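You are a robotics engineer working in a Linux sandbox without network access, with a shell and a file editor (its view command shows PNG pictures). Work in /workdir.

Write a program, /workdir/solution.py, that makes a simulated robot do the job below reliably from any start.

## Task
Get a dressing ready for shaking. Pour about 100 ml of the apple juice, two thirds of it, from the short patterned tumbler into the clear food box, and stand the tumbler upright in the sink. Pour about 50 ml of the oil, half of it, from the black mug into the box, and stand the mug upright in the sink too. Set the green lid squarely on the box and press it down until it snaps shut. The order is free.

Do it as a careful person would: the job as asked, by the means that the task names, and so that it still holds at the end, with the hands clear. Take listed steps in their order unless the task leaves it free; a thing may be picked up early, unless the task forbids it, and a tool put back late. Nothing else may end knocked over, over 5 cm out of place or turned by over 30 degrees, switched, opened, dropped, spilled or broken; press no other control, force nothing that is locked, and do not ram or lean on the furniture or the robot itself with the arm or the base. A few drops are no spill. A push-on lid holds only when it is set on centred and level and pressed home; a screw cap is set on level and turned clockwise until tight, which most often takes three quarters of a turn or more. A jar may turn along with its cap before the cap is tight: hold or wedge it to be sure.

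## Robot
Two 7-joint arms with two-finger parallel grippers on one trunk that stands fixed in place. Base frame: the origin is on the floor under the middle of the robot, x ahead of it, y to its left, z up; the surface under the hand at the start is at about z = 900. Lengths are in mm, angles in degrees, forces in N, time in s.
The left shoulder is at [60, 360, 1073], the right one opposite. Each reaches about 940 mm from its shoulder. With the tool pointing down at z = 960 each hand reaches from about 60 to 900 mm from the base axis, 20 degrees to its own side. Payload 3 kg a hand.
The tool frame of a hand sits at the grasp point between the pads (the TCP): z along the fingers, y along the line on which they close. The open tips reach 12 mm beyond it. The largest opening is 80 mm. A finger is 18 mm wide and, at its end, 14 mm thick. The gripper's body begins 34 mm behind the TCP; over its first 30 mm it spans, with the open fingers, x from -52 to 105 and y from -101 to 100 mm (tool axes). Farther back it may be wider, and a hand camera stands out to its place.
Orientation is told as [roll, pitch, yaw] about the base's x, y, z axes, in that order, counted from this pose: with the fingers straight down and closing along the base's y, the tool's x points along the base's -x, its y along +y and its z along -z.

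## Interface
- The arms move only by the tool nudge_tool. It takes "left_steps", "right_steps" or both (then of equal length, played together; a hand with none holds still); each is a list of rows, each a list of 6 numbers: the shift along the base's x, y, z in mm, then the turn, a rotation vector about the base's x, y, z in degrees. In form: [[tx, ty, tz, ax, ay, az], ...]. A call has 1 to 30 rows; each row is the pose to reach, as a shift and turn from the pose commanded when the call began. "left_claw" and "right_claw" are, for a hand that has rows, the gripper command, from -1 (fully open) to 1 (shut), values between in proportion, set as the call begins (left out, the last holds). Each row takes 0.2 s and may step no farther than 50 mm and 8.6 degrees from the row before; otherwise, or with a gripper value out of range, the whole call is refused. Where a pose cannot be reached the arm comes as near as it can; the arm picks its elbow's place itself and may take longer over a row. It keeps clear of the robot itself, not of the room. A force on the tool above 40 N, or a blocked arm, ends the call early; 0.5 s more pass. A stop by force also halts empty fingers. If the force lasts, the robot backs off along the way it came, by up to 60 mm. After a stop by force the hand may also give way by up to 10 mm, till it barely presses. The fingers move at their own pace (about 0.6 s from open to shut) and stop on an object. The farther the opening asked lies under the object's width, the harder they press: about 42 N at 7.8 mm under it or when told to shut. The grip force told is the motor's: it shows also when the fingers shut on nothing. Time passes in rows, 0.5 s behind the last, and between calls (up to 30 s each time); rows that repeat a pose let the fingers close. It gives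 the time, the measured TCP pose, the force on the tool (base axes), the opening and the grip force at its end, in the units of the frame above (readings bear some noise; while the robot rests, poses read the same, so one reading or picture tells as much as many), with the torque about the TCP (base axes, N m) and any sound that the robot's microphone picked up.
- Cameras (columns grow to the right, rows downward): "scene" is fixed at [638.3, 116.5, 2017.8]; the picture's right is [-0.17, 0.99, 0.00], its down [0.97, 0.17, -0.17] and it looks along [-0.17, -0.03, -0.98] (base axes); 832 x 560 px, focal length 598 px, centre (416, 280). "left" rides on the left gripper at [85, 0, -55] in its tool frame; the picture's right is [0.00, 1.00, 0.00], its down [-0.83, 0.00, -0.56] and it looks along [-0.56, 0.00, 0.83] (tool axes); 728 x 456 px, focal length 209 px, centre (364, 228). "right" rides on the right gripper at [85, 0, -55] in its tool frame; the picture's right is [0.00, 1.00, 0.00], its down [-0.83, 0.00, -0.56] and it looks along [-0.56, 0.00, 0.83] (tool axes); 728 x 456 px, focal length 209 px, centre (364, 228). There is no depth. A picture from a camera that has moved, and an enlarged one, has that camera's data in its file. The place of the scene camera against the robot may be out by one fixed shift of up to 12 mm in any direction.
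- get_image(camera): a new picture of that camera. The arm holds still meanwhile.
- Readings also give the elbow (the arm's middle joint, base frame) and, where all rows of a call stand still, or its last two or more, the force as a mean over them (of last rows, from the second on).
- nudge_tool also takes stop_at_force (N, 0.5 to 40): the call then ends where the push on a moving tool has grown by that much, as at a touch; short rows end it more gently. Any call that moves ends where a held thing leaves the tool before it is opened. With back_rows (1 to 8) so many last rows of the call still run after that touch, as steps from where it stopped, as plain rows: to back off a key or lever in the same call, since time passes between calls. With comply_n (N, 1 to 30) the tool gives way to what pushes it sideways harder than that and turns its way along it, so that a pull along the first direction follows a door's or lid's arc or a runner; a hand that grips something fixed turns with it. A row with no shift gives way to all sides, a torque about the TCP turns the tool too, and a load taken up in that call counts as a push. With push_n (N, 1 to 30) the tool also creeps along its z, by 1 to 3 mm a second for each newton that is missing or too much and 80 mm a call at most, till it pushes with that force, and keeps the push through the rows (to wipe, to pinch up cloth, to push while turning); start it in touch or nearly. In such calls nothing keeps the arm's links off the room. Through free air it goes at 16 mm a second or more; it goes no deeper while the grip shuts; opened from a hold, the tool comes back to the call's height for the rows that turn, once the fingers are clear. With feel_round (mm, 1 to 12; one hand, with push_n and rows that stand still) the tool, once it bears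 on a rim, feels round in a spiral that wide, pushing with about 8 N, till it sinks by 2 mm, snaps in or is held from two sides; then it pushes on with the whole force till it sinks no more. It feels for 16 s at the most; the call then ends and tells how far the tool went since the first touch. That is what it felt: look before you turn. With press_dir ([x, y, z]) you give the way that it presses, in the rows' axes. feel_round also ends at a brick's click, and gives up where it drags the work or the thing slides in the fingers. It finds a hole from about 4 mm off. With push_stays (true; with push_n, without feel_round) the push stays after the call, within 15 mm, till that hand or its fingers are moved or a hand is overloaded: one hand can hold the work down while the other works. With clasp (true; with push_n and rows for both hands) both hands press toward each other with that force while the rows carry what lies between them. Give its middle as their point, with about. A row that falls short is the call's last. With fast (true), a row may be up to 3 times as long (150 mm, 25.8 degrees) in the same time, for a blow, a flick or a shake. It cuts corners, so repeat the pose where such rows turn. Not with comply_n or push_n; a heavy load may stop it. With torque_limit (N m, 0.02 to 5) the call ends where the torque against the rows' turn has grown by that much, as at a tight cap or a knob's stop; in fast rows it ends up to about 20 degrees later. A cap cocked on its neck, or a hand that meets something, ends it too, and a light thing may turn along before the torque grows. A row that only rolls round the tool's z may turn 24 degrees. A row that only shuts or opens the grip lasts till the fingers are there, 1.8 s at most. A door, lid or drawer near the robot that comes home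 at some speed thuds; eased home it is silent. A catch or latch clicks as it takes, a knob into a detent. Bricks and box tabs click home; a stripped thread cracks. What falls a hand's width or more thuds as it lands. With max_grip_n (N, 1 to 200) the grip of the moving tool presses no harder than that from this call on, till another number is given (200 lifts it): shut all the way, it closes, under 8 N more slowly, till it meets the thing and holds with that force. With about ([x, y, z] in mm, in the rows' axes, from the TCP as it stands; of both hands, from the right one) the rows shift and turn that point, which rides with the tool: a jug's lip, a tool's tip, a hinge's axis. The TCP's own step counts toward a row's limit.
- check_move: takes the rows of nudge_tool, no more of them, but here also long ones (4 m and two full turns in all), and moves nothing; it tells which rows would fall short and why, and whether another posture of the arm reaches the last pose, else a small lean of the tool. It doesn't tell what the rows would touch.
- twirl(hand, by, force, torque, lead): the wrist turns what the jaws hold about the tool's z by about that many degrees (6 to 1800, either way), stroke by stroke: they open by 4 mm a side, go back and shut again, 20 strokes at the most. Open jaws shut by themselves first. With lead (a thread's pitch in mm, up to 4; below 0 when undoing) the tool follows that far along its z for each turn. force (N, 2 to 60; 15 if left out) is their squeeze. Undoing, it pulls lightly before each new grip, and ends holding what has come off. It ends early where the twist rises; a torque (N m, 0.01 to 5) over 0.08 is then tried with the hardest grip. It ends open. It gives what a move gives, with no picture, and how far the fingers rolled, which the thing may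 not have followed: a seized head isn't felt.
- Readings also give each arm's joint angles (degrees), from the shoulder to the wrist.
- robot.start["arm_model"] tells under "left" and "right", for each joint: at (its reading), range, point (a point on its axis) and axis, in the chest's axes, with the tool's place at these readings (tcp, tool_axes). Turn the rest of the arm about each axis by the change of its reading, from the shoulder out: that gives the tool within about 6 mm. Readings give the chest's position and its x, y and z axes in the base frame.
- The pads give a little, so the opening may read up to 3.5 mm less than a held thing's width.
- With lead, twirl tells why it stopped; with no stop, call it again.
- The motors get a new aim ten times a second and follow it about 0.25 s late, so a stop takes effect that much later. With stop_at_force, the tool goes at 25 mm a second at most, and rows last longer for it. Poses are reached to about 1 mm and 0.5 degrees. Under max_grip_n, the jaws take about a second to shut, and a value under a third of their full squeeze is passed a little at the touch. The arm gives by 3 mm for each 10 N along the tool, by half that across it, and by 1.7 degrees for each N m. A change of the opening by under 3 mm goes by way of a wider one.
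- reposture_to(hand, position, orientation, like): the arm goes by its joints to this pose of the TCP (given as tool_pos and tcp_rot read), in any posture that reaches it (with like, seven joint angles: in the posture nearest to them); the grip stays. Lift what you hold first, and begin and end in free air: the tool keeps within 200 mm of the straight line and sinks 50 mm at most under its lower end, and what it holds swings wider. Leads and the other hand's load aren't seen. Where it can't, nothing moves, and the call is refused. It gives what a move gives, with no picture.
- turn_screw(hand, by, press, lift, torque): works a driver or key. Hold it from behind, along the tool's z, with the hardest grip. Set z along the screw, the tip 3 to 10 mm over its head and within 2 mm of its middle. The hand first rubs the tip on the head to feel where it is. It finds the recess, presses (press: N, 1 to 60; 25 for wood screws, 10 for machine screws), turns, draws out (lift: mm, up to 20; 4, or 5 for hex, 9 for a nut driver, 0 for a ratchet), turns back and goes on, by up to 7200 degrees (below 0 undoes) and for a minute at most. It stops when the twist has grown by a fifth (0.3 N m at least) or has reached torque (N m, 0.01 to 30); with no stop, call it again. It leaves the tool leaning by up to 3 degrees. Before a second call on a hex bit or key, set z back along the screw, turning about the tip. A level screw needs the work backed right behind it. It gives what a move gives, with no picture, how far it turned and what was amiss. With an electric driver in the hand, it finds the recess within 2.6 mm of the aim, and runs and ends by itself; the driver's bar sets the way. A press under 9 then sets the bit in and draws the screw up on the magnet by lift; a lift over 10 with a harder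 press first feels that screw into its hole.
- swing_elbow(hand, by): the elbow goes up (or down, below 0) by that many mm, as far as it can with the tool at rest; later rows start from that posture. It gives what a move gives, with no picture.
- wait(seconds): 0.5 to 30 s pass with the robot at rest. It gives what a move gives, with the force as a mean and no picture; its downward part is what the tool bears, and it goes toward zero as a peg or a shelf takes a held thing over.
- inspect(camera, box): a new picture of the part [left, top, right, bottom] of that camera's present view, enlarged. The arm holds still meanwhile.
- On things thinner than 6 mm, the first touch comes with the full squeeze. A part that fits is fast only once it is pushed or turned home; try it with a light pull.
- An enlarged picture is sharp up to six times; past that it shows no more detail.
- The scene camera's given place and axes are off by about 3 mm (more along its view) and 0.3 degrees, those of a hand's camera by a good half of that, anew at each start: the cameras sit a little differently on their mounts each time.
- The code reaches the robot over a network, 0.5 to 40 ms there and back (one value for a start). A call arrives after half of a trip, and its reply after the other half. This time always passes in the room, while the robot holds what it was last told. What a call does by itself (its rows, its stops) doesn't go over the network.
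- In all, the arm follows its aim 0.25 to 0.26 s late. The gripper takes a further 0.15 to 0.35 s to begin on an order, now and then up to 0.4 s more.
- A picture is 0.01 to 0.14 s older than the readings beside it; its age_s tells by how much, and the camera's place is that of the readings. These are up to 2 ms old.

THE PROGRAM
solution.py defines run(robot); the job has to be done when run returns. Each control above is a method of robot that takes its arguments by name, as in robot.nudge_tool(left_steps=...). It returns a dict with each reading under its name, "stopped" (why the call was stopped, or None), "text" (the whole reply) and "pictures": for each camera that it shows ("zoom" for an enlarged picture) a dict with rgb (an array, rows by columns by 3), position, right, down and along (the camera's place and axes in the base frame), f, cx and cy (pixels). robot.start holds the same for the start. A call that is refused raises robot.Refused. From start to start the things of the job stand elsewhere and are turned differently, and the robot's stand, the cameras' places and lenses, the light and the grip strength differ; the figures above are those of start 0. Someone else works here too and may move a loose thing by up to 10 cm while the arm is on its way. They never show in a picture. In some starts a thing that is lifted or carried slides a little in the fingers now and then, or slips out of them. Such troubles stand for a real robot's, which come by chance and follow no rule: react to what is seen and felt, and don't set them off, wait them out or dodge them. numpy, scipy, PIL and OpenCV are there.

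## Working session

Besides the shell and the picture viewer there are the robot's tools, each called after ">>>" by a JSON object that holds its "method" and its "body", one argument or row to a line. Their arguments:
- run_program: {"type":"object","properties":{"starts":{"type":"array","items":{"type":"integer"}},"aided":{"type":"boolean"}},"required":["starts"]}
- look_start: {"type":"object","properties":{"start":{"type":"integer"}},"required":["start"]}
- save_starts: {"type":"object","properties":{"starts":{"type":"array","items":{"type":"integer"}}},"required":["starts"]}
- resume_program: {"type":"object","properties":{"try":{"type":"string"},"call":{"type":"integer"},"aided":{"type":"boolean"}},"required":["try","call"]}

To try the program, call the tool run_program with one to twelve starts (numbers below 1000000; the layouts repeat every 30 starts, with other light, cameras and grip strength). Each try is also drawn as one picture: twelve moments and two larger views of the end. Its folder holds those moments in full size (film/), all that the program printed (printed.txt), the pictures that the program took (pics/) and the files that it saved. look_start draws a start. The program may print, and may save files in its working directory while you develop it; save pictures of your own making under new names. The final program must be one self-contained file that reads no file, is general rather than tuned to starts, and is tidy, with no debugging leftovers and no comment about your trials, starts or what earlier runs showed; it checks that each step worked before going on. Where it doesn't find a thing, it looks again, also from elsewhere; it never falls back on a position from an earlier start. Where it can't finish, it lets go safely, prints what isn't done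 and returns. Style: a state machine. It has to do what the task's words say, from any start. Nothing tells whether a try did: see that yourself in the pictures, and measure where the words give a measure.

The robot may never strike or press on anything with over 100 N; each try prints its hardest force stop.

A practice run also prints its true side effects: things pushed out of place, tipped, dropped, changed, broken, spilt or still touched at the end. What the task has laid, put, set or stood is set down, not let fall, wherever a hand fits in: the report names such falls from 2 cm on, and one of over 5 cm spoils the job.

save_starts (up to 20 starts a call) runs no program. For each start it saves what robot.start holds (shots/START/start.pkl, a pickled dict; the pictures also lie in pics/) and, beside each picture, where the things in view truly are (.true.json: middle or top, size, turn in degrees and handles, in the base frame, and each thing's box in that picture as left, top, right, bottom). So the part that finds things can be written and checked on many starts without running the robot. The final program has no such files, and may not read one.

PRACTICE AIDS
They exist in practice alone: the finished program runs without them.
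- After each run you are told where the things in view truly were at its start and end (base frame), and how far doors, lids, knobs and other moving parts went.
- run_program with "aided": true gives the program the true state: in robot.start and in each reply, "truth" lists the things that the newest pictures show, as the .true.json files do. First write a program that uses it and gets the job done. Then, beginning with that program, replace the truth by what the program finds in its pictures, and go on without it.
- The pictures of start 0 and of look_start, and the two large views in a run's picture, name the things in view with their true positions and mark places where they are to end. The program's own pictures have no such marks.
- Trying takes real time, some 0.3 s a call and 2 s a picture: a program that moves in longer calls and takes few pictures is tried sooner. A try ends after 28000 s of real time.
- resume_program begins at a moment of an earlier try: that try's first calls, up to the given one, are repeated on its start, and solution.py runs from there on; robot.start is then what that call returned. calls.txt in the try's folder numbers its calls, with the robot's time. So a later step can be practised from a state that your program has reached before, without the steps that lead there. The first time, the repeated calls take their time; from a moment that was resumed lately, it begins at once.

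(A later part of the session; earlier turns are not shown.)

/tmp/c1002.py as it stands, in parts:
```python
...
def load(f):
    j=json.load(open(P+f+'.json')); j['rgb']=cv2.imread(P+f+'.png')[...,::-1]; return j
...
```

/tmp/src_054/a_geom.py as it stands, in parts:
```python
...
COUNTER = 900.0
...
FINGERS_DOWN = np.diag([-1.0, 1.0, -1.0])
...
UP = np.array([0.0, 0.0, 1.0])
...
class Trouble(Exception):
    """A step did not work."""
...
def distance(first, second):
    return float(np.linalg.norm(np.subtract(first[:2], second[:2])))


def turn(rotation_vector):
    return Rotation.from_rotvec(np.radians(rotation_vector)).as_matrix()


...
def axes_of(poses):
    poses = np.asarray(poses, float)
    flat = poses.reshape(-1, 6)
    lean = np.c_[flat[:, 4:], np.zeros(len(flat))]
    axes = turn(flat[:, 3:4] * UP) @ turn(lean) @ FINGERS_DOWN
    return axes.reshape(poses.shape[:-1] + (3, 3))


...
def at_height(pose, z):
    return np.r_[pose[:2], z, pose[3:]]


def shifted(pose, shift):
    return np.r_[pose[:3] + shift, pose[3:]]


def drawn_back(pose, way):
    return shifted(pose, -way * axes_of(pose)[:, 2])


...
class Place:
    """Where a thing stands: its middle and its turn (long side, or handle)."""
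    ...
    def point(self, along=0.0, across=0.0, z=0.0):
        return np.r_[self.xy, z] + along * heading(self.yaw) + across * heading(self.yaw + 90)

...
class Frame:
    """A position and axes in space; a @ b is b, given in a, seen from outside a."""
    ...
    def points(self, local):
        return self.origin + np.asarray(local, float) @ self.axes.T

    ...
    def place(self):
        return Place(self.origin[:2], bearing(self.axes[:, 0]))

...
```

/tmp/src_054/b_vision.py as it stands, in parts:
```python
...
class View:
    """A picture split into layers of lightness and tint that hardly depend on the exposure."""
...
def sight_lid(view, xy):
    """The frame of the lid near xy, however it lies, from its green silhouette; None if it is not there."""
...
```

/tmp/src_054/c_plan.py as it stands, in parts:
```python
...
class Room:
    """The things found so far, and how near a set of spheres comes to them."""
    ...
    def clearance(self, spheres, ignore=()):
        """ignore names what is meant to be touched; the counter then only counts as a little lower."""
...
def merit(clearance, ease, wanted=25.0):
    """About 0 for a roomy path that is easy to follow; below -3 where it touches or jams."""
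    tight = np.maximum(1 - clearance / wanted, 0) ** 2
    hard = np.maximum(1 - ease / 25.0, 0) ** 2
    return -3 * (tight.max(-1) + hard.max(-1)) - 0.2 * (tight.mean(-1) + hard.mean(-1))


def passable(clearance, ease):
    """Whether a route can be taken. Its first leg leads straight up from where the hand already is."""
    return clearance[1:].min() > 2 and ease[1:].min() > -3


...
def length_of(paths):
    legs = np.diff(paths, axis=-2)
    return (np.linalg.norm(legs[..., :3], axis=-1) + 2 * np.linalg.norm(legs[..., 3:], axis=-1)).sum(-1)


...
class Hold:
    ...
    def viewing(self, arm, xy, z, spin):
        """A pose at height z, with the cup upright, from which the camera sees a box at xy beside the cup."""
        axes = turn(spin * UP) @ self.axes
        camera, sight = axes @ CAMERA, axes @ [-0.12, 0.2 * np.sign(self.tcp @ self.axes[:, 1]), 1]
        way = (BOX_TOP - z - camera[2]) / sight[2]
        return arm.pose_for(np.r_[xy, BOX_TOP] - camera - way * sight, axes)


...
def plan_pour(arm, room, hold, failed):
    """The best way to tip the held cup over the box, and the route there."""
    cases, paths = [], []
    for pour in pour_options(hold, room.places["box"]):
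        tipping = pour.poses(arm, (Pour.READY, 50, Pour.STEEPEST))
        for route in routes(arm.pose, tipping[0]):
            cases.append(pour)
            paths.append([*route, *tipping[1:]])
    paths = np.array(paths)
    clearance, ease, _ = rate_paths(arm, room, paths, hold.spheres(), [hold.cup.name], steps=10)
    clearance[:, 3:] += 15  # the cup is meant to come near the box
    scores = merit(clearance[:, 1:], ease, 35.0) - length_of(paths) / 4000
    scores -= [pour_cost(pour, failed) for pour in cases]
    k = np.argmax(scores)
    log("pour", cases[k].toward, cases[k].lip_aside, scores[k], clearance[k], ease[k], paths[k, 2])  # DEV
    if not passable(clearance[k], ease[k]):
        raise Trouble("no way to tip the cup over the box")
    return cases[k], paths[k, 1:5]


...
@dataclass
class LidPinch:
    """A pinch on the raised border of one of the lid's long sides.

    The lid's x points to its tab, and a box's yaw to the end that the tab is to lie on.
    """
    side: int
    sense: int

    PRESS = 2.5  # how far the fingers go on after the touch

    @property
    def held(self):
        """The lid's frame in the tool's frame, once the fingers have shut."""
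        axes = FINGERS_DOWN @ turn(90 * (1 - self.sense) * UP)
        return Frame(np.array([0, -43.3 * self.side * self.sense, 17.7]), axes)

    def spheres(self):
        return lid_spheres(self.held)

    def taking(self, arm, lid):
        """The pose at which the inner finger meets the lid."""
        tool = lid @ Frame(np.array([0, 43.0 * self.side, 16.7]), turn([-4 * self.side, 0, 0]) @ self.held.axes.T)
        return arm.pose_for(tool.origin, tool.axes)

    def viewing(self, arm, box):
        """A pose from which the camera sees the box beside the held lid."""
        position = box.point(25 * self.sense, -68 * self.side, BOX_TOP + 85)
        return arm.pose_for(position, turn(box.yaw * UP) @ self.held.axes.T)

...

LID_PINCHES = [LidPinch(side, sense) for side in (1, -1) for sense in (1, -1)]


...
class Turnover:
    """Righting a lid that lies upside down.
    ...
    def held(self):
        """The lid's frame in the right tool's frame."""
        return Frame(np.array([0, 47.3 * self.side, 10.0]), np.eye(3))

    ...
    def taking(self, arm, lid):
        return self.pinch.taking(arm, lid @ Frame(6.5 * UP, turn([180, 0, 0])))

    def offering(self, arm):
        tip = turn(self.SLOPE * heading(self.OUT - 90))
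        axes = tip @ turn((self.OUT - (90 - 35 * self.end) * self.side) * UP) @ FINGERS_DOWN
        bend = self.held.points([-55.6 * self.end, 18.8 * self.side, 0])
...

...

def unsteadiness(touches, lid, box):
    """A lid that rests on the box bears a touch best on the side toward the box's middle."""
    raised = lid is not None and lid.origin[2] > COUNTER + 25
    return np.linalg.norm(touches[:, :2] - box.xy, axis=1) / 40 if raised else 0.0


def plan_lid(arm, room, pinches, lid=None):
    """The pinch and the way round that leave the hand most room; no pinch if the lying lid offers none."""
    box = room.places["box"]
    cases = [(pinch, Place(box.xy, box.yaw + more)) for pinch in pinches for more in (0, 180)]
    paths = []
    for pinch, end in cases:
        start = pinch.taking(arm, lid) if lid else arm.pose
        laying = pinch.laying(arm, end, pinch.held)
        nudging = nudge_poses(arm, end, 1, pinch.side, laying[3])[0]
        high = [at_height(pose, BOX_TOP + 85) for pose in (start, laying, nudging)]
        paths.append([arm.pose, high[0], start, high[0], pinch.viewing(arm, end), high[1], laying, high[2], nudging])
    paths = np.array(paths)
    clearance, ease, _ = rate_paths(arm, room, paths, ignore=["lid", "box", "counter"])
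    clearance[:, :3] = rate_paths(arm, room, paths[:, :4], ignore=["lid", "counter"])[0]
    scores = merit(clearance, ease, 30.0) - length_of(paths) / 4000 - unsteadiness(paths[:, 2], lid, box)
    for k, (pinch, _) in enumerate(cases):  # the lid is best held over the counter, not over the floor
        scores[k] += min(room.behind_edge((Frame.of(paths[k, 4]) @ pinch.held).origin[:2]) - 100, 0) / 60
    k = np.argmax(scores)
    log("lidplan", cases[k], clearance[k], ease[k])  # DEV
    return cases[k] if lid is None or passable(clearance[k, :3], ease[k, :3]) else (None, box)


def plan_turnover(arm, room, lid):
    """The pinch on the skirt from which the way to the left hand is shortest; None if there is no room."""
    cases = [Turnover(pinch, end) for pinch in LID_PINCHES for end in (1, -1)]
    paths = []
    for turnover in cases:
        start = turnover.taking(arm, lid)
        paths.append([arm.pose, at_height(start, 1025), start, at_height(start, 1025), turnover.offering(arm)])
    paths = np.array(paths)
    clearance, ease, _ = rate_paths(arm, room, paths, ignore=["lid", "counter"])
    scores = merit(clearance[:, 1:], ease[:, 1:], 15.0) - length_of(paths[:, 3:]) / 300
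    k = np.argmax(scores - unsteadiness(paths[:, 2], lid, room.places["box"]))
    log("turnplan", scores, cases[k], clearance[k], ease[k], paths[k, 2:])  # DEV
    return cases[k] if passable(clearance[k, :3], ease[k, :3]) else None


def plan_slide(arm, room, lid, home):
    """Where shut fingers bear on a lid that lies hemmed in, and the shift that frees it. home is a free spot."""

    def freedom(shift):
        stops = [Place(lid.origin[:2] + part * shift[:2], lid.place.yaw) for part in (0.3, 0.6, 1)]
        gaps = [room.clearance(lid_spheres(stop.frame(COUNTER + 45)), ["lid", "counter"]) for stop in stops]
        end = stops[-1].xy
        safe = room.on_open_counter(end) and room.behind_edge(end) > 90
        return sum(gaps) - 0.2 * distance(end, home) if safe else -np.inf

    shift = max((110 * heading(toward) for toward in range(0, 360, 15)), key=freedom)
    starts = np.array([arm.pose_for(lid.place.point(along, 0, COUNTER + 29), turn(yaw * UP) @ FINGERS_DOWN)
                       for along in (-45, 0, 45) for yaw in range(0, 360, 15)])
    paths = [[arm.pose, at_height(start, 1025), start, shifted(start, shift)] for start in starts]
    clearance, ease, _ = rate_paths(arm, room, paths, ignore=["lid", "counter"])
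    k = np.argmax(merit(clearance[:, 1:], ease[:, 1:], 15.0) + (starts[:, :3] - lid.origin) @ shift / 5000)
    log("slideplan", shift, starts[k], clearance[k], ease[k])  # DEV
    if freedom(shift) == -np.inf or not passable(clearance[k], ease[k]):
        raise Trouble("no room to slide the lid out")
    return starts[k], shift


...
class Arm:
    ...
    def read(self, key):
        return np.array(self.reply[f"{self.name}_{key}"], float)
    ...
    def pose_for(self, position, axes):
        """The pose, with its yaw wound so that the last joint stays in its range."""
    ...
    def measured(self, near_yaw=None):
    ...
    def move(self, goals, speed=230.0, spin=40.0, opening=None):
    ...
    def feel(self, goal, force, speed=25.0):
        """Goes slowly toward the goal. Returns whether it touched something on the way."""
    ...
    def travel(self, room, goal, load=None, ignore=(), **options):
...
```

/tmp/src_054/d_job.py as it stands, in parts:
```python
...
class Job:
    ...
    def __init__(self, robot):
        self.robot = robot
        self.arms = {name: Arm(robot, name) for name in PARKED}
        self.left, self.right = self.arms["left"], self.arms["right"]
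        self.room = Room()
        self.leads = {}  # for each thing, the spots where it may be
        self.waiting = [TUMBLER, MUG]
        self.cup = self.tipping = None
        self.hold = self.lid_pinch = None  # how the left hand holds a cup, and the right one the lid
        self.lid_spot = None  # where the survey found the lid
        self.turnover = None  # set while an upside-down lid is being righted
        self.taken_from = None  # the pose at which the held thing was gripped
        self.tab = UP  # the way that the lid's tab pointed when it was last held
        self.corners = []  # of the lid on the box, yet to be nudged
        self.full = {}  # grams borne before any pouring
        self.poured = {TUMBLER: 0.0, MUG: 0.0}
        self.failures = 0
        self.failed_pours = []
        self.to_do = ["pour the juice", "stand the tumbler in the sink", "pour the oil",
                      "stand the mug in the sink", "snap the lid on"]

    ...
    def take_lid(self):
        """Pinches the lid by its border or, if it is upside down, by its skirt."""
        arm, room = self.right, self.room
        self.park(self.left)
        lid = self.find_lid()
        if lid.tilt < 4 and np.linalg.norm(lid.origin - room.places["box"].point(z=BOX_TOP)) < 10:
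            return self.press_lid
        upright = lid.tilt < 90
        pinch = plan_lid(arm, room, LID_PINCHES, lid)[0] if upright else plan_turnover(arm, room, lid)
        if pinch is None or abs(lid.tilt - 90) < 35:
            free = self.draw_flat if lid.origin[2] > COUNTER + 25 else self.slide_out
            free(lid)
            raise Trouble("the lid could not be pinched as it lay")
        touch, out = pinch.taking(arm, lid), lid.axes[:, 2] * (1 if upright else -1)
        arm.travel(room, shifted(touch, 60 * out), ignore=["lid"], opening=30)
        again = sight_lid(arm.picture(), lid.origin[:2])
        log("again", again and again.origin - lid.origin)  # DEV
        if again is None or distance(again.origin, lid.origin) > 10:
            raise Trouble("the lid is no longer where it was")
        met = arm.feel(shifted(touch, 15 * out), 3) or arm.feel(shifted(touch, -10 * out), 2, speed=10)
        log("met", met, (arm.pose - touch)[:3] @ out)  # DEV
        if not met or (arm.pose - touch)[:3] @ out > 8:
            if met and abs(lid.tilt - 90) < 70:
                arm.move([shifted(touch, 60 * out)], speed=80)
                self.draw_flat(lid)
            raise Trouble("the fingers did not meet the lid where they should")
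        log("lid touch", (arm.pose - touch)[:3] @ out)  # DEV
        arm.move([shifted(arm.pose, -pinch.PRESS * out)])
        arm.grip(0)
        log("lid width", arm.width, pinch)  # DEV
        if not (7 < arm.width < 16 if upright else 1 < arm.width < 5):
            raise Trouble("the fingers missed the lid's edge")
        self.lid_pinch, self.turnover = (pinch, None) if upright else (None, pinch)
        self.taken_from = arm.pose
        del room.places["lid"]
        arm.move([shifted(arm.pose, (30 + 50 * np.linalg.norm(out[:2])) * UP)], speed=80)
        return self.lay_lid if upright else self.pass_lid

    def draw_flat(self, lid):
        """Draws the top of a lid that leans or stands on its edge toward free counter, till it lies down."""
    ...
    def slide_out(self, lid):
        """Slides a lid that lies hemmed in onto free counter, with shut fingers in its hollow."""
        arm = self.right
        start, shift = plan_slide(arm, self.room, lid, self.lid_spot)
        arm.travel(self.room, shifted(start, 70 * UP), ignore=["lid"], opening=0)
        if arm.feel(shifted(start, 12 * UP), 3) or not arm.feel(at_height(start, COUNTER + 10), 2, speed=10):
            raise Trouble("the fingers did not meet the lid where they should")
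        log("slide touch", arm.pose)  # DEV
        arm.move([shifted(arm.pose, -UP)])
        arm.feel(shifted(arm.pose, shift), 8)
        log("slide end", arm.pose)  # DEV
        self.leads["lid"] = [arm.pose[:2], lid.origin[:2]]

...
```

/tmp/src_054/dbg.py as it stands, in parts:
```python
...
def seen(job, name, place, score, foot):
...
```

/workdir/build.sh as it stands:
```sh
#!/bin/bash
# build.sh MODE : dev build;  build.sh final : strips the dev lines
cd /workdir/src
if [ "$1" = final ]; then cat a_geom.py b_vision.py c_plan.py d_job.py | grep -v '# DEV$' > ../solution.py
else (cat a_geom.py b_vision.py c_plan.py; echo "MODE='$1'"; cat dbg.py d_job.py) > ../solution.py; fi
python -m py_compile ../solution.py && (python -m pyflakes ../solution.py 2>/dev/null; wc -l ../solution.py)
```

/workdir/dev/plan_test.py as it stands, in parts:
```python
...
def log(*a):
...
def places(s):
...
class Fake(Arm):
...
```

```bash
cd /workdir; python - <<'EOF'
import re
p='src/c_plan.py'; s=open(p).read()
def rep(a,b):
    global s
    assert s.count(a)==1,(s.count(a),a)
    s=s.replace(a,b)
rep('''    side: int
    sense: int

    PRESS = 2.5  # how far the fingers go on after the touch
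''','''    side: int
    sense: int
    roll: float  # of the hand, outward from square to the lid

    PRESS = 2.5  # how far the fingers go on after the touch
''')
rep('''        tool = lid @ Frame(np.array([0, 43.0 * self.side, 16.7]), turn([-4 * self.side, 0, 0]) @ self.held.axes.T)
''','''        roll = turn([-self.roll * self.side, 0, 0])
        tool = lid @ Frame([0, 27.2 * self.side, 5.8] + roll @ [0, 15 * self.side, 12], roll @ self.held.axes.T)
''')
rep('''LID_PINCHES = [LidPinch(side, sense) for side in (1, -1) for sense in (1, -1)]
''','''def lid_pinches(lid):
    """A lid that leans may also be pinched with the hand nearer to upright, which takes less room."""
    rolls = (4, 13, 22) if abs(lid.tilt - 90) < 70 else (4,)
    return [LidPinch(side, sense, roll) for side in (1, -1) for sense in (1, -1) for roll in rolls]
''')
rep('''def unsteadiness(touches, lid, box):
    """A lid that rests on the box bears a touch best on the side toward the box's middle."""
    raised = lid is not None and lid.origin[2] > COUNTER + 25
    return np.linalg.norm(touches[:, :2] - box.xy, axis=1) / 40 if raised else 0.0
''','''def best_taking(scores, paths, clearance, ease, pinches, lid, box):
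    """The number of the best path whose first three legs, which take the lid, are passable; else None.

    A square pinch holds best, and a lid that rests on the box bears a touch best toward the box's middle.
    """
    scores = scores - [0.04 * pinch.roll for pinch in pinches]
    if lid.origin[2] > COUNTER + 25:
        scores -= np.linalg.norm(paths[:, 2, :2] - box.xy, axis=1) / 40
    log("taking", [(p.side, p.sense, p.roll, round(c[1:3].min()), round(x, 1)) for p, c, x in zip(pinches, clearance, scores)][::2])  # DEV
    return next((k for k in np.argsort(-scores) if passable(clearance[k, :3], ease[k, :3])), None)
''')
rep('''        paths.append([arm.pose, high[0], start, high[0], pinch.viewing(arm, end), high[1], laying, high[2], nudging])
''','''        paths.append([arm.pose, drawn_back(start, 100), start, high[0],
                      pinch.viewing(arm, end), high[1], laying, high[2], nudging])
''')
rep('''    scores = merit(clearance, ease, 30.0) - length_of(paths) / 4000 - unsteadiness(paths[:, 2], lid, box)
''','''    scores = merit(clearance, ease, 30.0) - length_of(paths) / 4000
''')
rep('''    k = np.argmax(scores)
    log("lidplan", cases[k], clearance[k], ease[k])  # DEV
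    return cases[k] if lid is None or passable(clearance[k, :3], ease[k, :3]) else (None, box)
''','''    k = best_taking(scores, paths, clearance, ease, [case[0] for case in cases], lid, box) if lid else scores.argmax()
    log("lidplan", k is not None and (cases[k], clearance[k], ease[k]))  # DEV
    return (None, box) if k is None else cases[k]
''')
rep('''    cases = [Turnover(pinch, end) for pinch in LID_PINCHES for end in (1, -1)]
''','''    cases = [Turnover(pinch, end) for pinch in lid_pinches(lid) for end in (1, -1)]
''')
rep('''        paths.append([arm.pose, at_height(start, 1025), start, at_height(start, 1025), turnover.offering(arm)])
''','''        paths.append([arm.pose, drawn_back(start, 100), start, at_height(start, 1025), turnover.offering(arm)])
''')
rep('''    k = np.argmax(scores - unsteadiness(paths[:, 2], lid, room.places["box"]))
    log("turnplan", scores, cases[k], clearance[k], ease[k], paths[k, 2:])  # DEV
    return cases[k] if passable(clearance[k, :3], ease[k, :3]) else None
''','''    k = best_taking(scores, paths, clearance, ease, [case.pinch for case in cases], lid, room.places["box"])
    log("turnplan", k is not None and (cases[k], clearance[k], ease[k], paths[k, 2:]))  # DEV
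    return None if k is None else cases[k]
''')
rep('''    starts = np.array([arm.pose_for(lid.place.point(along, 0, COUNTER + 29), turn(yaw * UP) @ FINGERS_DOWN)
''','''    starts = np.array([arm.pose_for(lid.points([along, 0, 0]) + 16.5 * UP, turn(yaw * UP) @ FINGERS_DOWN)
''')
rep('''    paths = [[arm.pose, at_height(start, 1025), start, shifted(start, shift)] for start in starts]
''','''    paths = [[arm.pose, shifted(start, 100 * UP), start, shifted(start, shift)] for start in starts]
''')
open(p,'w').write(s)

p='src/d_job.py'; s=open(p).read()
rep('''        self.turnover = None  # set while an upside-down lid is being righted
''','''        self.missed_at = None  # where the lid lay when the fingers last failed to get it
        self.turnover = None  # set while an upside-down lid is being righted
''')
rep('''        upright = lid.tilt < 90
        pinch = plan_lid(arm, room, LID_PINCHES, lid)[0] if upright else plan_turnover(arm, room, lid)
        if pinch is None or abs(lid.tilt - 90) < 35:
            free = self.draw_flat if lid.origin[2] > COUNTER + 25 else self.slide_out
            free(lid)
            raise Trouble("the lid could not be pinched as it lay")
        touch, out = pinch.taking(arm, lid), lid.axes[:, 2] * (1 if upright else -1)
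        arm.travel(room, shifted(touch, 60 * out), ignore=["lid"], opening=30)
''','''        upright, steep = lid.tilt < 90, abs(lid.tilt - 90) < 35
        missed = self.missed_at is not None and distance(lid.origin, self.missed_at) < 5
        pinch = plan_lid(arm, room, lid_pinches(lid), lid)[0] if upright else plan_turnover(arm, room, lid)
        if pinch is None or steep or missed:
            self.missed_at = None
            free = self.draw_flat if steep else self.slide_out
            free(lid)
            raise Trouble("the lid could not be pinched as it lay")
        touch, self.missed_at = pinch.taking(arm, lid), lid.origin
        out = -axes_of(touch)[:, 2]
        arm.travel(room, shifted(touch, 60 * out), ignore=["lid"], opening=30)
''')
rep('''            if met and abs(lid.tilt - 90) < 70:
                arm.move([shifted(touch, 60 * out)], speed=80)
                self.draw_flat(lid)
''','')
rep('''        self.taken_from = arm.pose
        del room.places["lid"]
''','''        self.taken_from, self.missed_at = arm.pose, None
        del room.places["lid"]
''')
rep('''        if arm.feel(shifted(start, 12 * UP), 3) or not arm.feel(at_height(start, COUNTER + 10), 2, speed=10):
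''','''        if arm.feel(shifted(start, 20 * UP), 3) or not arm.feel(at_height(start, COUNTER + 10), 2, speed=10):
''')
open(p,'w').write(s)
EOF
cat > dev/lean_test.py <<'EOF'
import pickle,sys,types,os,time
os.environ.setdefault('SHOW','taking lidplan turnplan slideplan')
sys.argv=sys.argv[:1]
exec(open('/workdir/dev/plan_test.py').read().split("if __name__")[0])
exec(open('/workdir/src/b_vision.py').read())
A=np.array
CASES=[('054_start6',9,(749.2,-228),(479.1,-152.1,88.8),(542,-232)),('054_start2',14,(766.9,-130.1),(578.5,-80.6,85.5),(630,-104)),
('054_start2',17,(766.9,-130.1),(578.5,-80.6,85.5),(585,-104)),('053_start1002',1,(746.9,-128.1),(441,-91,32),(517,-127)),('053_start1002',6,(746.9,-128.1),(441,-91,32),(530,-145)),
('054_start0',20,(766.6,-174.4),(476.3,-134.5,18.6),(501,-63)),('054_start0',15,(766.6,-174.4),(476.3,-134.5,18.6),(472,-60)),('054_start12',9,(728,-127),(441.9,-92.6,32.1),(526,-192)),('054_start12',23,(728,-127),(445,-91,32.1),(454,-92)),('054_start21',8,(767,-128),(529.5,-88,34.8),(498,-130)),('054_start6',4,(749.2,-228),(479.1,-152.1,88.8),(490,-371))]
import glob
for run,n,d,b,l in CASES:
    p=pickle.load(open(glob.glob(f'/workdir/runs/{run}/{n:02d}_*.pkl')[0],'rb'))
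    st=pickle.load(open('/workdir/shots/0/start.pkl','rb')); rob=types.SimpleNamespace(start=st)
    arm=Fake(rob,'right'); arm.reply=p['reply']; arm.pose=arm.measured()
    d=A(d,float); room=Room(); room.places={'drainer':Place(d,90),'box':Place(A(b[:2],float),b[2]),'sink':Place(d+[-77,585]),'bottle 1':Place(d+[-122,301])}
    lid=sight_lid(View(p),A(l,float)); print('==',run,n,lid.origin,round(lid.tilt)); t=time.time()
    plan_lid(arm,room,lid_pinches(lid),lid); print('   t',round(time.time()-t,2))
    try: plan_slide(arm,room,lid,d+[-300,-140])
    except Trouble as e: print(e)
EOF
python dev/lean_test.py | sed 's/np.float64//g; s/array//g; s/LidPinch//' | cut -c1-330
```

```text
== 054_start6 9 [ 542.1 -232.7  945.1] 33
   taking [(1, 1, 4, -6, (-7.3)), (1, 1, 13, 7, (-5.0)), (1, 1, 22, 6, (-5.4)), (1, -1, 4, -6, (-11.0)), (1, -1, 13, 7, (-8.6)), (1, -1, 22, 6, (-8.8)), (-1, 1, 4, -58, (-30.4)), (-1, 1, 13, -76, (-42.2)), (-1, 1, 22, -93, (-58.6)), (-1, -1, 4, -58, (-34.1)), (-1, -1, 13, -76, (-46.2)), (-1, -1, 22, -93, (-60.2))]
   lidplan (((side=1, sense=1, roll=13), Place(xy=([ 479.1, -152.1]), yaw=88.8)), ([86.1,  6.6, 15.3, 64.5, 72.4, 89.2, 94.4, 70. ]), ([51.8, 42.2, 42.6, 46.5, 31.3, 26.9, 28.2, 33.8]))
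   t 0.16
   slideplan [ -28.5 -106.3    0. ] [ 541.6 -275.4  947.5    0.     0.     0. ] [81.1 21.2 21.7] [42.1 35.9 29.2]
== 054_start2 14 [ 630.5 -104.3  979.6] 17
   taking [(1, 1, 4, 2, (-3.8)), (1, -1, 4, 2, (-11.1)), (-1, 1, 4, 13, (-12.1)), (-1, -1, 4, 13, (-17.4))]
   lidplan (((side=-1, sense=-1, roll=4), Place(xy=([578.5, -80.6]), yaw=265.5)), ([100.2,  12.8,  17.5,  51.1,  55. ,  42.9,  50.6,  47.8]), ([ 8.9, 10.7, 13.8, 37.7, 53.2, 49.3, 43. , 37.9]))
   t 0.11
   slideplan [-95.3 -55.    0. ] [ 635.  -149.   997.6    0.     0.     0. ] [99.7  6.6  6.6] [42.1 56.5 41.4]
== 054_start2 17 [ 585.1 -104.5  973.5] 23
   taking [(1, 1, 4, -1, (-4.8)), (1, 1, 13, -4, (-5.8)), (1, 1, 22, -6, (-6.9)), (1, -1, 4, -1, (-21.8)), (1, -1, 13, -4, (-10.7)), (1, -1, 22, -6, (-38.9)), (-1, 1, 4, 16, (-11.0)), (-1, 1, 13, 11, (-11.4)), (-1, 1, 22, 6, (-11.8)), (-1, -1, 4, 16, (-22.7)), (-1, -1, 13, 11, (-17.5)), (-1, -1, 22, 6, (-16.6))]
   lidplan (((side=-1, sense=1, roll=4), Place(xy=([578.5, -80.6]), yaw=265.5)), ([109.9,  15.8,  19.9,  52.1,  55. ,  42.9,  50.7,  47.8]), ([39.8, 59.9, 60.2,  2.9, -5.9, -5.9, 12. , 37.9]))
   t 0.16
   slideplan [-106.3  -28.5    0. ] [ 590.2 -147.7 1001.5    0.     0.     0. ] [114.1  27.4  27.5] [42.8 55.2 33.7]
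== 053_start1002 1 [ 517.3 -127.   939.1] 41
   taking [(1, 1, 4, 1, (-4.7)), (1, 1, 13, 9, (-3.8)), (1, 1, 22, 8, (-4.2)), (1, -1, 4, 1, (-72.1)), (1, -1, 13, 9, (-13.4)), (1, -1, 22, 8, (-11.2)), (-1, 1, 4, -63, (-33.1)), (-1, 1, 13, -70, (-38.2)), (-1, 1, 22, -81, (-46.6)), (-1, -1, 4, -63, (-52.9)), (-1, -1, 13, -70, (-91.5)), (-1, -1, 22, -81, (-545.7))]
   lidplan (((side=1, sense=1, roll=13), Place(xy=([441., -91.]), yaw=32)), ([ 78.2,   8.6,  12.8,  68.8, 111.2,  89.2,  96.6,  33.8]), ([59.5, 49.9, 50.2, 42.6, 39.7, 35.5, 38. , 51.8]))
   t 0.17
   slideplan [ -28.5 -106.3    0. ] [ 487.7 -160.9  955.6  150.     0.     0. ] [86.2 18.6 28. ] [39.7 33.  22. ]
== 053_start1002 6 [ 530.6 -144.9  914.4] 9
   taking [(1, 1, 4, -22, (-9.7)), (1, -1, 4, -22, (-15.0)), (-1, 1, 4, -32, (-13.3)), (-1, -1, 4, -32, (-18.6))]
   lidplan False
   t 0.12
   slideplan [-55.  -95.3   0. ] [ 501.5 -178.9  936.3  135.     0.     0. ] [81.  18.9 24.5] [39.  33.2 18.4]
== 054_start0 20 [501.1 -62.9 940. ] 43
   taking [(1, 1, 4, -5, (-7.6)), (1, 1, 13, -23, (-13.2)), (1, 1, 22, -39, (-20.4)), (1, -1, 4, -5, (-10.6)), (1, -1, 13, -23, (-16.2)), (1, -1, 22, -39, (-23.4)), (-1, 1, 4, 0, (-4.9)), (-1, 1, 13, 1, (-5.1)), (-1, 1, 22, 1, (-5.3)), (-1, -1, 4, 0, (-4.8)), (-1, -1, 13, 1, (-5.1)), (-1, -1, 22, 1, (-5.3))]
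   lidplan False
   t 0.17
   slideplan [-28.5 106.3   0. ] [456.3 -67.  955.8 105.    0.    0. ] [84.9 13.1 26.8] [43.5 37.  38. ]
== 054_start0 15 [472.3 -59.8 939.7] 42
   taking [(1, 1, 4, -5, (-7.6)), (1, 1, 13, -23, (-13.2)), (1, 1, 22, -39, (-20.4)), (1, -1, 4, -5, (-10.8)), (1, -1, 13, -23, (-16.4)), (1, -1, 22, -39, (-23.6)), (-1, 1, 4, 11, (-3.0)), (-1, 1, 13, 11, (-3.3)), (-1, 1, 22, 10, (-3.6)), (-1, -1, 4, 11, (-3.0)), (-1, -1, 13, 11, (-3.4)), (-1, -1, 22, 10, (-3.7))]
   lidplan (((side=-1, sense=1, roll=4), Place(xy=([ 476.3, -134.5]), yaw=18.6)), ([107.1,  11. ,  14.4, 137.3, 124.9,  89.2,  62.2,  20.7]), ([54.4, 55.5, 55.9, 46.6, 39. , 34.8, 37.2, 50.8]))
   t 0.17
   slideplan [-28.5 106.3   0. ] [427.9 -67.4 956.2  90.    0.    0. ] [86.2 16.6 30.4] [39.4 32.7 33.7]
== 054_start12 9 [ 526.3 -192.3  908.6] 1
   taking [(1, 1, 4, -8, (-5.1)), (1, -1, 4, -8, (-10.6)), (-1, 1, 4, -27, (-11.3)), (-1, -1, 4, -27, (-19.4))]
   lidplan False
   t 0.11
   slideplan [-77.8 -77.8   0. ] [ 498.8 -228.   924.   -15.     0.     0. ] [76.2 24.1 26. ] [34.6 29.3 12.5]
== 054_start12 23 [454.5 -91.8 960.8] 8
   taking [(1, 1, 4, 8, (-2.9)), (1, -1, 4, 8, (-8.2)), (-1, 1, 4, 2, (-4.4)), (-1, -1, 4, 2, (-5.5))]
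   lidplan (((side=1, sense=1, roll=4), Place(xy=([445., -91.]), yaw=32.1)), ([107.4,   7.8,  15.7,  85.3,  92.6,  89.2,  85.5,  24.1]), ([47. , 38.1, 38.6, 42.5, 40.2, 36. , 38.5, 52.4]))
   t 0.11
   slideplan [  28.5 -106.3    0. ] [ 418.  -118.   979.9  195.     0.     0. ] [105.9   5.9   5.9] [35.  26.9 23. ]
== 054_start21 8 [ 498.4 -129.6  959.5] 8
   taking [(1, 1, 4, 0, (-5.9)), (1, -1, 4, 0, (-6.3)), (-1, 1, 4, 6, (-10.2)), (-1, -1, 4, 6, (-10.4))]
   lidplan (((side=-1, sense=-1, roll=4), Place(xy=([529.5, -88. ]), yaw=214.8)), ([106.2,   6.4,  14.5,  58.5,  62.8,  78.7,  96. ,  70. ]), ([49.2, 43.1, 43.6, 48.8, 50.9, 46.9, 34.8, 29.4]))
   t 0.12
   slideplan [-55.  -95.3   0. ] [ 534.  -157.1  976.6  120.     0.     0. ] [103.3   7.6  13.5] [49.7 42.4 26.8]
== 054_start6 4 [ 489.8 -371.4  913.6] 4
   taking [(1, 1, 4, 29, (-1.2)), (1, -1, 4, 29, (-2.6)), (-1, 1, 4, -17, (-8.2)), (-1, -1, 4, -17, (-10.6))]
   lidplan (((side=1, sense=1, roll=4), Place(xy=([ 479.1, -152.1]), yaw=88.8)), ([110.2,  29.1,  43.7,  64.5,  72.4,  89.2,  94.4,  70. ]), ([17.4, 12.7, 13.3, 22.8, 31.3, 26.9, 28.2, 33.8]))
   t 0.11
   slideplan [-110.    0.    0.] [ 490.  -416.3  927.6  180.     0.     0. ] [91.3 16.3 27.1] [29.6 24.9  6.3]
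```

```bash
cd /workdir; ./build.sh lid_drop; awk 'length>120' src/[a-d]_*.py | grep -v "# DEV"
```

```text
1703 ../solution.py
```

>>> {"method": "run_program", "body": {
  "starts": [2,6,0,12,21,28],
  "aided": true
}}

```text
start 2: the program ran to its end; ended at 134 s after 81 calls; force stops 0; side effects: none; picture: runs/055_start2/film.png
truly, at the start (base frame, mm): patterned tumbler middle [752.0, 109.0, 946.0], turned -78.0 degrees; food box middle [582.0, -79.0, 930.0], turned 86.0 degrees; sink bowl top [721.0, 458.0, 750.0], turned -90.0 degrees; mug middle [377.0, 363.0, 941.0], turned 124.0 degrees; table fork middle [549.0, 212.0, 907.0], turned -17.0 degrees; beer bottle middle [676.0, 174.0, 1004.0], turned -90.0 degrees; lid middle [490.0, -271.0, 913.0], turned -90.0 degrees; dish brush middle [589.0, 125.0, 922.0], turned -24.0 degrees; dish drainer middle [798.0, -127.0, 950.0], turned -90.0 degrees; sink plug middle [465.0, 680.0, 913.0], turned -90.0 degrees; tall glass middle [810.0, 175.0, 964.0], turned -82.0 degrees
truly, at the end (base frame, mm): patterned tumbler middle [752.0, 109.0, 946.0], turned -78.0 degrees; food box middle [585.0, -81.0, 930.0], turned 85.0 degrees; sink bowl top [721.0, 458.0, 750.0], turned -90.0 degrees; mug middle [377.0, 363.0, 941.0], turned 124.0 degrees; table fork middle [549.0, 212.0, 907.0], turned -17.0 degrees; sink plug middle [465.0, 680.0, 913.0], turned -90.0 degrees; beer bottle middle [676.0, 174.0, 1004.0], turned -90.0 degrees
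truly, parts that move: relief valve slides from 0 (shut) to 8 (open) mm: -0 at the start, -0 to -0 on the way, -0 at the end; sprayer plunger slides from 0 (shut) to 85 (open) mm: 0 at the start, 0 to 0 on the way, 0 at the end; soap pump slides from 0 (shut) to 11 (open) mm: -0 at the start, -0 to -0 on the way, -0 at the end
lay_lid: the right hand stopped on its way: staged drop
lay_lid: the right hand stopped on its way: staged drop
take_lid: the fingers missed the lid's edge
All done.

start 6: the program ran to its end; ended at 122 s after 70 calls; force stops 0; side effects: none; picture: runs/055_start6/film.png
truly, at the start (base frame, mm): patterned tumbler middle [752.0, 9.0, 946.0], turned -78.0 degrees; food box middle [480.0, -150.0, 930.0], turned -90.0 degrees; sink bowl top [721.0, 358.0, 750.0], turned -90.0 degrees; mug middle [394.0, 289.0, 941.0], turned -45.0 degrees; lid middle [490.0, -371.0, 913.0], turned -90.0 degrees; beer bottle middle [676.0, 74.0, 1004.0], turned -90.0 degrees; dish brush middle [589.0, 25.0, 922.0], turned -24.0 degrees; dish drainer middle [798.0, -227.0, 950.0], turned -90.0 degrees; table fork middle [549.0, 112.0, 907.0], turned -17.0 degrees
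truly, at the end (base frame, mm): patterned tumbler middle [752.0, 9.0, 946.0], turned -78.0 degrees; food box middle [473.0, -150.0, 930.0], turned -90.0 degrees; sink bowl top [721.0, 358.0, 750.0], turned -90.0 degrees; mug middle [394.0, 289.0, 941.0], turned -45.0 degrees; sink plug middle [465.0, 580.0, 913.0], turned -90.0 degrees; spoon middle [475.0, 750.0, 909.0], turned -78.0 degrees
truly, parts that move: soap pump slides from 0 (shut) to 11 (open) mm: -0 at the start, -0 to -0 on the way, -0 at the end; relief valve slides from 0 (shut) to 8 (open) mm: -0 at the start, -0 to -0 on the way, -0 at the end; sprayer plunger slides from 0 (shut) to 85 (open) mm: 0 at the start, 0 to 0 on the way, 0 at the end
lay_lid: the right hand stopped on its way: staged drop
lay_lid: the right hand stopped on its way: staged drop
All done.

start 0: the program ran to its end; ended at 99 s after 54 calls; force stops 0; side effects: none; picture: runs/055_start0/film.png
truly, at the start (base frame, mm): patterned tumbler middle [752.0, 59.0, 946.0], turned -78.0 degrees; food box middle [477.0, -135.0, 930.0], turned 19.0 degrees; sink bowl top [721.0, 408.0, 750.0], turned -90.0 degrees; mug middle [379.0, 406.0, 941.0], turned -174.0 degrees; beer bottle middle [676.0, 124.0, 1004.0], turned -90.0 degrees; table fork middle [549.0, 162.0, 907.0], turned -17.0 degrees; lid middle [490.0, -321.0, 913.0], turned -90.0 degrees; dish drainer middle [798.0, -177.0, 950.0], turned -90.0 degrees; mixer tap spout middle [929.0, 528.0, 1170.0], turned to 24.0 degrees (shut 0.0, open 60.0); dish brush middle [589.0, 75.0, 922.0], turned -24.0 degrees; tall glass middle [810.0, 125.0, 964.0], turned -82.0 degrees; sink plug middle [465.0, 630.0, 913.0], turned -90.0 degrees
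truly, at the end (base frame, mm): patterned tumbler middle [752.0, 59.0, 946.0], turned -78.0 degrees; food box middle [479.0, -137.0, 930.0], turned 19.0 degrees; sink bowl top [721.0, 408.0, 750.0], turned -90.0 degrees; mug middle [379.0, 406.0, 941.0], turned -174.0 degrees; sink plug middle [465.0, 630.0, 913.0], turned -90.0 degrees; table fork middle [549.0, 162.0, 907.0], turned -17.0 degrees; beer bottle middle [676.0, 124.0, 1004.0], turned -90.0 degrees
truly, parts that move: mixer tap spout turns from 0 (shut) to 60 (open) degrees: 24 at the start, 24 to 24 on the way, 24 at the end; soap pump slides from 0 (shut) to 11 (open) mm: -0 at the start, -0 to -0 on the way, -0 at the end; relief valve slides from 0 (shut) to 8 (open) mm: -0 at the start, -0 to -0 on the way, -0 at the end; sprayer plunger slides from 0 (shut) to 85 (open) mm: 0 at the start, 0 to 0 on the way, 0 at the end; thumb lever turns from 0 (shut) to 14 (open) degrees: -0 at the start, -0 to -0 on the way, -0 at the end; dishwasher program dial turns from 0 (shut) to 240 (open) degrees: 0 at the start, 0 to 0 on the way, 0 at the end
lay_lid: the right hand stopped on its way: staged drop
All done.

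start 12: the program ran to its end; ended at 222 s after 134 calls; force stops 0; side effects: none; picture: runs/055_start12/film.png
truly, at the start (base frame, mm): patterned tumbler middle [702.0, 109.0, 946.0], turned -78.0 degrees; food box middle [441.0, -91.0, 930.0], turned -148.0 degrees; sink bowl top [671.0, 458.0, 750.0], turned -90.0 degrees; mug middle [411.0, 399.0, 941.0], turned -14.0 degrees; lid middle [440.0, -271.0, 913.0], turned -90.0 degrees; beer bottle middle [626.0, 174.0, 1004.0], turned -90.0 degrees; table fork middle [499.0, 212.0, 907.0], turned -17.0 degrees; mixer tap spout middle [879.0, 578.0, 1170.0], turned to 24.0 degrees (shut 0.0, open 60.0); dish brush middle [539.0, 125.0, 922.0], turned -24.0 degrees; dish drainer middle [748.0, -127.0, 950.0], turned -90.0 degrees; tall glass middle [760.0, 175.0, 964.0], turned -82.0 degrees
truly, at the end (base frame, mm): patterned tumbler middle [702.0, 109.0, 946.0], turned -78.0 degrees; food box middle [441.0, -92.0, 930.0], turned -147.0 degrees; sink bowl top [671.0, 458.0, 750.0], turned -90.0 degrees; mug middle [411.0, 399.0, 941.0], turned -14.0 degrees; table fork middle [499.0, 212.0, 907.0], turned -17.0 degrees; beer bottle middle [626.0, 174.0, 1004.0], turned -90.0 degrees; sink plug middle [415.0, 680.0, 913.0], turned -90.0 degrees
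truly, parts that move: mixer tap spout turns from 0 (shut) to 60 (open) degrees: 24 at the start, 24 to 24 on the way, 24 at the end; relief valve slides from 0 (shut) to 8 (open) mm: -0 at the start, -0 to -0 on the way, -0 at the end; soap pump slides from 0 (shut) to 11 (open) mm: -0 at the start, -0 to -0 on the way, -0 at the end; sprayer plunger slides from 0 (shut) to 85 (open) mm: 0 at the start, 0 to 0 on the way, 0 at the end
lay_lid: the right hand stopped on its way: staged drop
take_lid: the lid could not be pinched as it lay
lay_lid: the right hand stopped on its way: staged drop
lay_lid: the right hand stopped on its way: stopped in row 10 (right hand): the held thing left the tool; the commanded pose is now the measured one
take_lid: the right hand stopped on its way: stopped in row 5 (right hand): the held thing left the tool; the commanded pose is now the measured one
lay_lid: the right hand stopped on its way: stopped in row 11 (right hand): the held thing left the tool; the commanded pose is now the measured one
All done.

start 21: the program ran to its end; ended at 208 s after 114 calls; force stops 0; side effects: none; picture: runs/055_start21/film.png
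truly, at the start (base frame, mm): patterned tumbler middle [752.0, 109.0, 946.0], turned -78.0 degrees; food box middle [531.0, -88.0, 930.0], turned 35.0 degrees; sink bowl top [721.0, 458.0, 750.0], turned -90.0 degrees; mug middle [417.0, 527.0, 941.0], turned 4.0 degrees; table fork middle [549.0, 212.0, 907.0], turned -17.0 degrees; beer bottle middle [676.0, 174.0, 1004.0], turned -90.0 degrees; dish brush middle [589.0, 125.0, 922.0], turned -24.0 degrees; lid middle [490.0, -271.0, 913.0], turned -90.0 degrees
truly, at the end (base frame, mm): patterned tumbler middle [752.0, 109.0, 946.0], turned -78.0 degrees; food box middle [533.0, -88.0, 930.0], turned 36.0 degrees; sink bowl top [721.0, 458.0, 750.0], turned -90.0 degrees; mug middle [417.0, 527.0, 941.0], turned 4.0 degrees; table fork middle [549.0, 212.0, 907.0], turned -17.0 degrees; sink plug middle [465.0, 680.0, 913.0], turned -90.0 degrees; beer bottle middle [676.0, 174.0, 1004.0], turned -90.0 degrees
truly, parts that move: relief valve slides from 0 (shut) to 8 (open) mm: -0 at the start, -0 to -0 on the way, -0 at the end; sprayer plunger slides from 0 (shut) to 85 (open) mm: 0 at the start, 0 to 0 on the way, 0 at the end; thumb lever turns from 0 (shut) to 14 (open) degrees: -0 at the start, -0 to -0 on the way, -0 at the end
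lay_lid: the right hand stopped on its way: staged drop
lay_lid: the right hand stopped on its way: staged drop
take_lid: the lid could not be pinched as it lay
All done.

start 28: the program ran to its end; ended at 124 s after 70 calls; force stops 0; side effects: none; picture: runs/055_start28/film.png
truly, at the start (base frame, mm): patterned tumbler middle [802.0, 59.0, 946.0], turned -78.0 degrees; food box middle [572.0, -141.0, 930.0], turned 11.0 degrees; sink bowl top [771.0, 408.0, 750.0], turned -90.0 degrees; mug middle [468.0, 360.0, 941.0], turned 127.0 degrees; lid middle [540.0, -321.0, 913.0], turned -90.0 degrees; table fork middle [599.0, 162.0, 907.0], turned -17.0 degrees; beer bottle middle [726.0, 124.0, 1004.0], turned -90.0 degrees; dish brush middle [639.0, 75.0, 922.0], turned -24.0 degrees; dish drainer middle [848.0, -177.0, 950.0], turned -90.0 degrees; sink plug middle [515.0, 630.0, 913.0], turned -90.0 degrees; tall glass middle [860.0, 125.0, 964.0], turned -82.0 degrees
truly, at the end (base frame, mm): patterned tumbler middle [802.0, 59.0, 946.0], turned -78.0 degrees; food box middle [572.0, -142.0, 930.0], turned 12.0 degrees; sink bowl top [771.0, 408.0, 750.0], turned -90.0 degrees; mug middle [468.0, 360.0, 941.0], turned 127.0 degrees; sink plug middle [515.0, 630.0, 913.0], turned -90.0 degrees; table fork middle [599.0, 162.0, 907.0], turned -17.0 degrees
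truly, parts that move: relief valve slides from 0 (shut) to 8 (open) mm: -0 at the start, -0 to -0 on the way, -0 at the end; sprayer plunger slides from 0 (shut) to 85 (open) mm: 0 at the start, 0 to 0 on the way, 0 at the end; thumb lever turns from 0 (shut) to 14 (open) degrees: -0 at the start, -0 to -0 on the way, -0 at the end
lay_lid: the right hand stopped on its way: staged drop
lay_lid: the right hand stopped on its way: staged drop
All done.
```

```bash
cd /workdir; cat > dev/drops.sh <<'EOF'
#!/bin/bash
for d in /workdir/runs/$1_start*; do echo "#### $(basename $d)"; awk '/STAGED/{f=1} f' $d/log.txt | awk '/== take_lid/{t=1} /== lay_lid/{t=0} t||/STAGED|moved|NOTE/' | grep -v "^travel\|^taking\|^again\|LID-BOX\|seen.* box\|pushed\|pressed\|snap\|^== \|^lid touch" | sed 's/, Place(xy=array.*))) \[/ [/; s/LidPinch//; s/ err (.*//; s/np.float64//g; s/array//g' | cut -c1-${2:-105}; done
EOF
chmod +x dev/drops.sh; dev/drops.sh 055
```

```text
#### 055_start0
STAGED DROP at [ 478.2  -79.8 1046.    18.7   -0.    -0.1]
   seen 10 lid [448.3  -8.6] -176.0 score 1.75 914.72
lidplan (((side=-1, sense=-1, roll=4), Place(xy=([ 476.3, -135. ]), yaw=(199.2))), ([117.6,  30. ,  43.7,
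met True 0.03
lid width 10.7 (side=-1, sense=-1, roll=4)
#### 055_start12
STAGED DROP at [ 474.9 -169.6 1041.    45.5   -1.    -0.7]
  NOTE t 39.8 ['heard: thud'] None [ 494.5 -141.4 1046.1]
   seen 9 lid [ 516.1 -192.4] 45.35 score 3.21 909.48
lidplan False
slideplan [-77.8 -77.8   0. ] [ 484.5 -224.3  927.1  135.     0.     0. ] [78.1 18.7 29.1] [32.6 27.  10.
slide touch [ 484.5 -223.2  928.5  135.2    0.1    0.1]
slide end [ 406.7 -301.   927.5  135.2    0.1    0.1]
   seen 13 lid [ 439.7 -267.5] 44.97 score 2.78 909.5
lidplan (((side=-1, sense=1, roll=4), Place(xy=([441.9, -92.6]), yaw=(31.5))), ([111. ,  30. ,  44.6, 118
met True -0.18
lid width 11.1 (side=-1, sense=1, roll=4)
STAGED DROP at [ 469.6 -298.6  985.6   45.1    4.1   -2.7]
   seen 18 lid [ 433.9 -255.9] 50.51 score 1.71 908.91
lidplan (((side=-1, sense=1, roll=4), Place(xy=([441.9, -92.6]), yaw=(31.5))), ([107.5,  30. ,  44.6, 116
met True -0.04
lid width 10.7 (side=-1, sense=1, roll=4)
  NOTE t 117.1 [] stopped in row 10 (right hand): the held thing left the tool; the commanded pose is now
   seen 23 lid [ 475.8 -239.3] 47.04 score 1.05 909.09
lidplan (((side=-1, sense=1, roll=4), Place(xy=([441.9, -92.6]), yaw=(31.5))), ([ 71.8,  27. ,  29. ,  91
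met True 0.13
lid width 10.9 (side=-1, sense=1, roll=4)
  NOTE t 139.2 [] stopped in row 5 (right hand): the held thing left the tool; the commanded pose is now 
   seen 28 lid [ 456.  -214.4] 54.1 score 0.88 908.83
lidplan (((side=-1, sense=1, roll=4), Place(xy=([441.9, -92.6]), yaw=(31.5))), ([ 82.5,  12.9,  15.7, 101
met True 0.14
lid width 10.7 (side=-1, sense=1, roll=4)
  NOTE t 164.3 [] stopped in row 11 (right hand): the held thing left the tool; the commanded pose is now
   seen 33 lid [384.5 -40.9] 41.06 score 42.19 933.47
lidplan (((side=-1, sense=1, roll=4), Place(xy=([441.9, -92.6]), yaw=(31.5))), ([ 53.4,  12. ,  13.6,  99
met True 3.19
lid width 11.1 (side=-1, sense=1, roll=4)
   moved food box [441. -91. 930.] -> [443. -93. 930.] -148.0 tilt 0
   moved food box [443. -93. 930.] -> [441. -92. 930.] -147.0 tilt 0
#### 055_start2
STAGED DROP at [ 578.1 -134.  1038.7   87.5   -1.3   -1. ]
   seen 9 lid [ 611.5 -141.9] 86.88 score 12.09 975.71
lidplan (((side=1, sense=1, roll=4), Place(xy=([578.5, -80.9]), yaw=(86.1))), ([97.7,  3.6, 11.5, 54.5, 5
met True 2.06
lid width 11.0 (side=1, sense=1, roll=4)
STAGED DROP at [ 615.1  -92.3 1038.1   86.5   -6.5    0.3]
   seen 13 lid [662.9 -97.8] 82.54 score 10.93 983.2
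lidplan (((side=1, sense=1, roll=4), Place(xy=([578.5, -80.9]), yaw=(86.1))), ([100.2,  14.3,  19.1,  53.
met True 4.16
lid width 0.0 (side=1, sense=1, roll=4)
   seen 17 lid [ 628.  -102.6] 91.97 score 19.0 983.01
lidplan (((side=1, sense=1, roll=4), Place(xy=([578.5, -80.9]), yaw=(86.1))), ([93.7,  3.3, 11. , 54. , 5
met True 0.31
lid width 11.6 (side=1, sense=1, roll=4)
   moved food box [583. -79. 930.] -> [585. -81. 930.] 85.0 tilt 0
#### 055_start21
STAGED DROP at [ 476.3 -156.9 1034.5  -33.4    2.2    1.5]
   seen 8 lid [ 499.8 -128.6] -37.44 score 7.9 959.34
lidplan (((side=-1, sense=-1, roll=4), Place(xy=([529.5, -88.6]), yaw=(214.5))), ([106.2,   6.5,  14.5,  
met True 2.37
lid width 11.0 (side=-1, sense=-1, roll=4)
STAGED DROP at [ 513.8 -121.5 1040.5   15.5    1.    -0.1]
   seen 13 lid [ 577.9 -263.7] 80.91 score 179.3 904.61
turnplan False
slideplan [-95.3 -55.    0. ] [ 570.7 -308.1  921.    60.     0.     0. ] [52.2 16.9 23. ] [44.7 39.9 21.
slide touch [ 570.3 -308.   918.8   60.1    0.     0. ]
slide end [ 475.  -363.   917.8   60.1    0.     0. ]
   seen 17 lid [ 501.3 -307.2] 77.94 score 179.25 904.5
turnplan (Turnover(pinch=(side=1, sense=-1, roll=4), end=1, passed=False), ([63.5, 14.9, 17.2, 86.7]), ([
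       [ 543.4, -316.3, 1025. ,   78. ,    4.4,   -0.6],
       [ 440.5, -333.7, 1057.8,   45. ,   16.4,  -11.5]]))
met True 3.2
lid width 2.5 Turnover(pinch=(side=1, sense=-1, roll=4), end=1, passed=False)
corner width 16.0 [-1.1  0.7 -0.3]
laid [ 440.6 -247.8  991.1 -119.9   56.    -0.1]
   seen 28 lid [ 501.  -246.5] 29.11 score 2.36 911.23
lidplan (((side=-1, sense=1, roll=4), Place(xy=([529.5, -88.6]), yaw=(214.5))), ([98.9, 30. , 44.6, 82.3,
met True -0.02
lid width 11.0 (side=-1, sense=1, roll=4)
#### 055_start28
STAGED DROP at [ 579.1 -106.6 1046.    10.7   -0.3   -0.2]
   seen 10 lid [606.2 -72.7] 34.55 score 36.92 951.16
lidplan (((side=-1, sense=-1, roll=4), Place(xy=([ 570.7, -140.7]), yaw=(189.9))), ([76.2, 30.7, 31. , 71
met True -3.09
lid width 11.3 (side=-1, sense=-1, roll=4)
STAGED DROP at [ 600.4 -165.9 1065.    17.1   -7.4    5.6]
   seen 14 lid [ 612.4 -190.7] -9.53 score 38.35 951.29
lidplan (((side=-1, sense=-1, roll=4), Place(xy=([ 570.7, -140.7]), yaw=(189.9))), ([69.3,  4.2, 11.5, 58
met True 1.6
lid width 11.1 (side=-1, sense=-1, roll=4)
   moved food box [ 572. -143.  930.] -> [ 571. -141.  930.] 12.0 tilt 0
#### 055_start6
STAGED DROP at [ 519.1 -197.3 1040.    90.    -1.2   -0.7]
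   seen 9 lid [ 547.9 -240.1] 94.18 score 29.79 942.95
lidplan (((side=1, sense=1, roll=13), Place(xy=([ 480. , -152.1]), yaw=(90.0))), ([85.5,  9.3, 18.6, 64.2
met True 0.31
lid width 11.3 (side=1, sense=1, roll=13)
   moved food box [ 480. -150.  930.] -> [ 477. -147.  930.] -92.0 tilt 0
STAGED DROP at [ 430.2 -143.1 1020.5   88.6   -5.     0.4]
   seen 14 lid [ 467.1 -138.8] 83.62 score 10.52 964.87
lidplan (((side=-1, sense=1, roll=4), Place(xy=([ 476.7, -147. ]), yaw=(88.5))), ([112. ,  12.7,  19.9, 1
met True -0.93
lid width 10.5 (side=-1, sense=1, roll=4)
   moved food box [ 478. -147.  930.] -> [ 475. -148.  930.] -91.0 tilt 0
   moved food box [ 475. -148.  930.] -> [ 473. -150.  930.] -90.0 tilt 0
```

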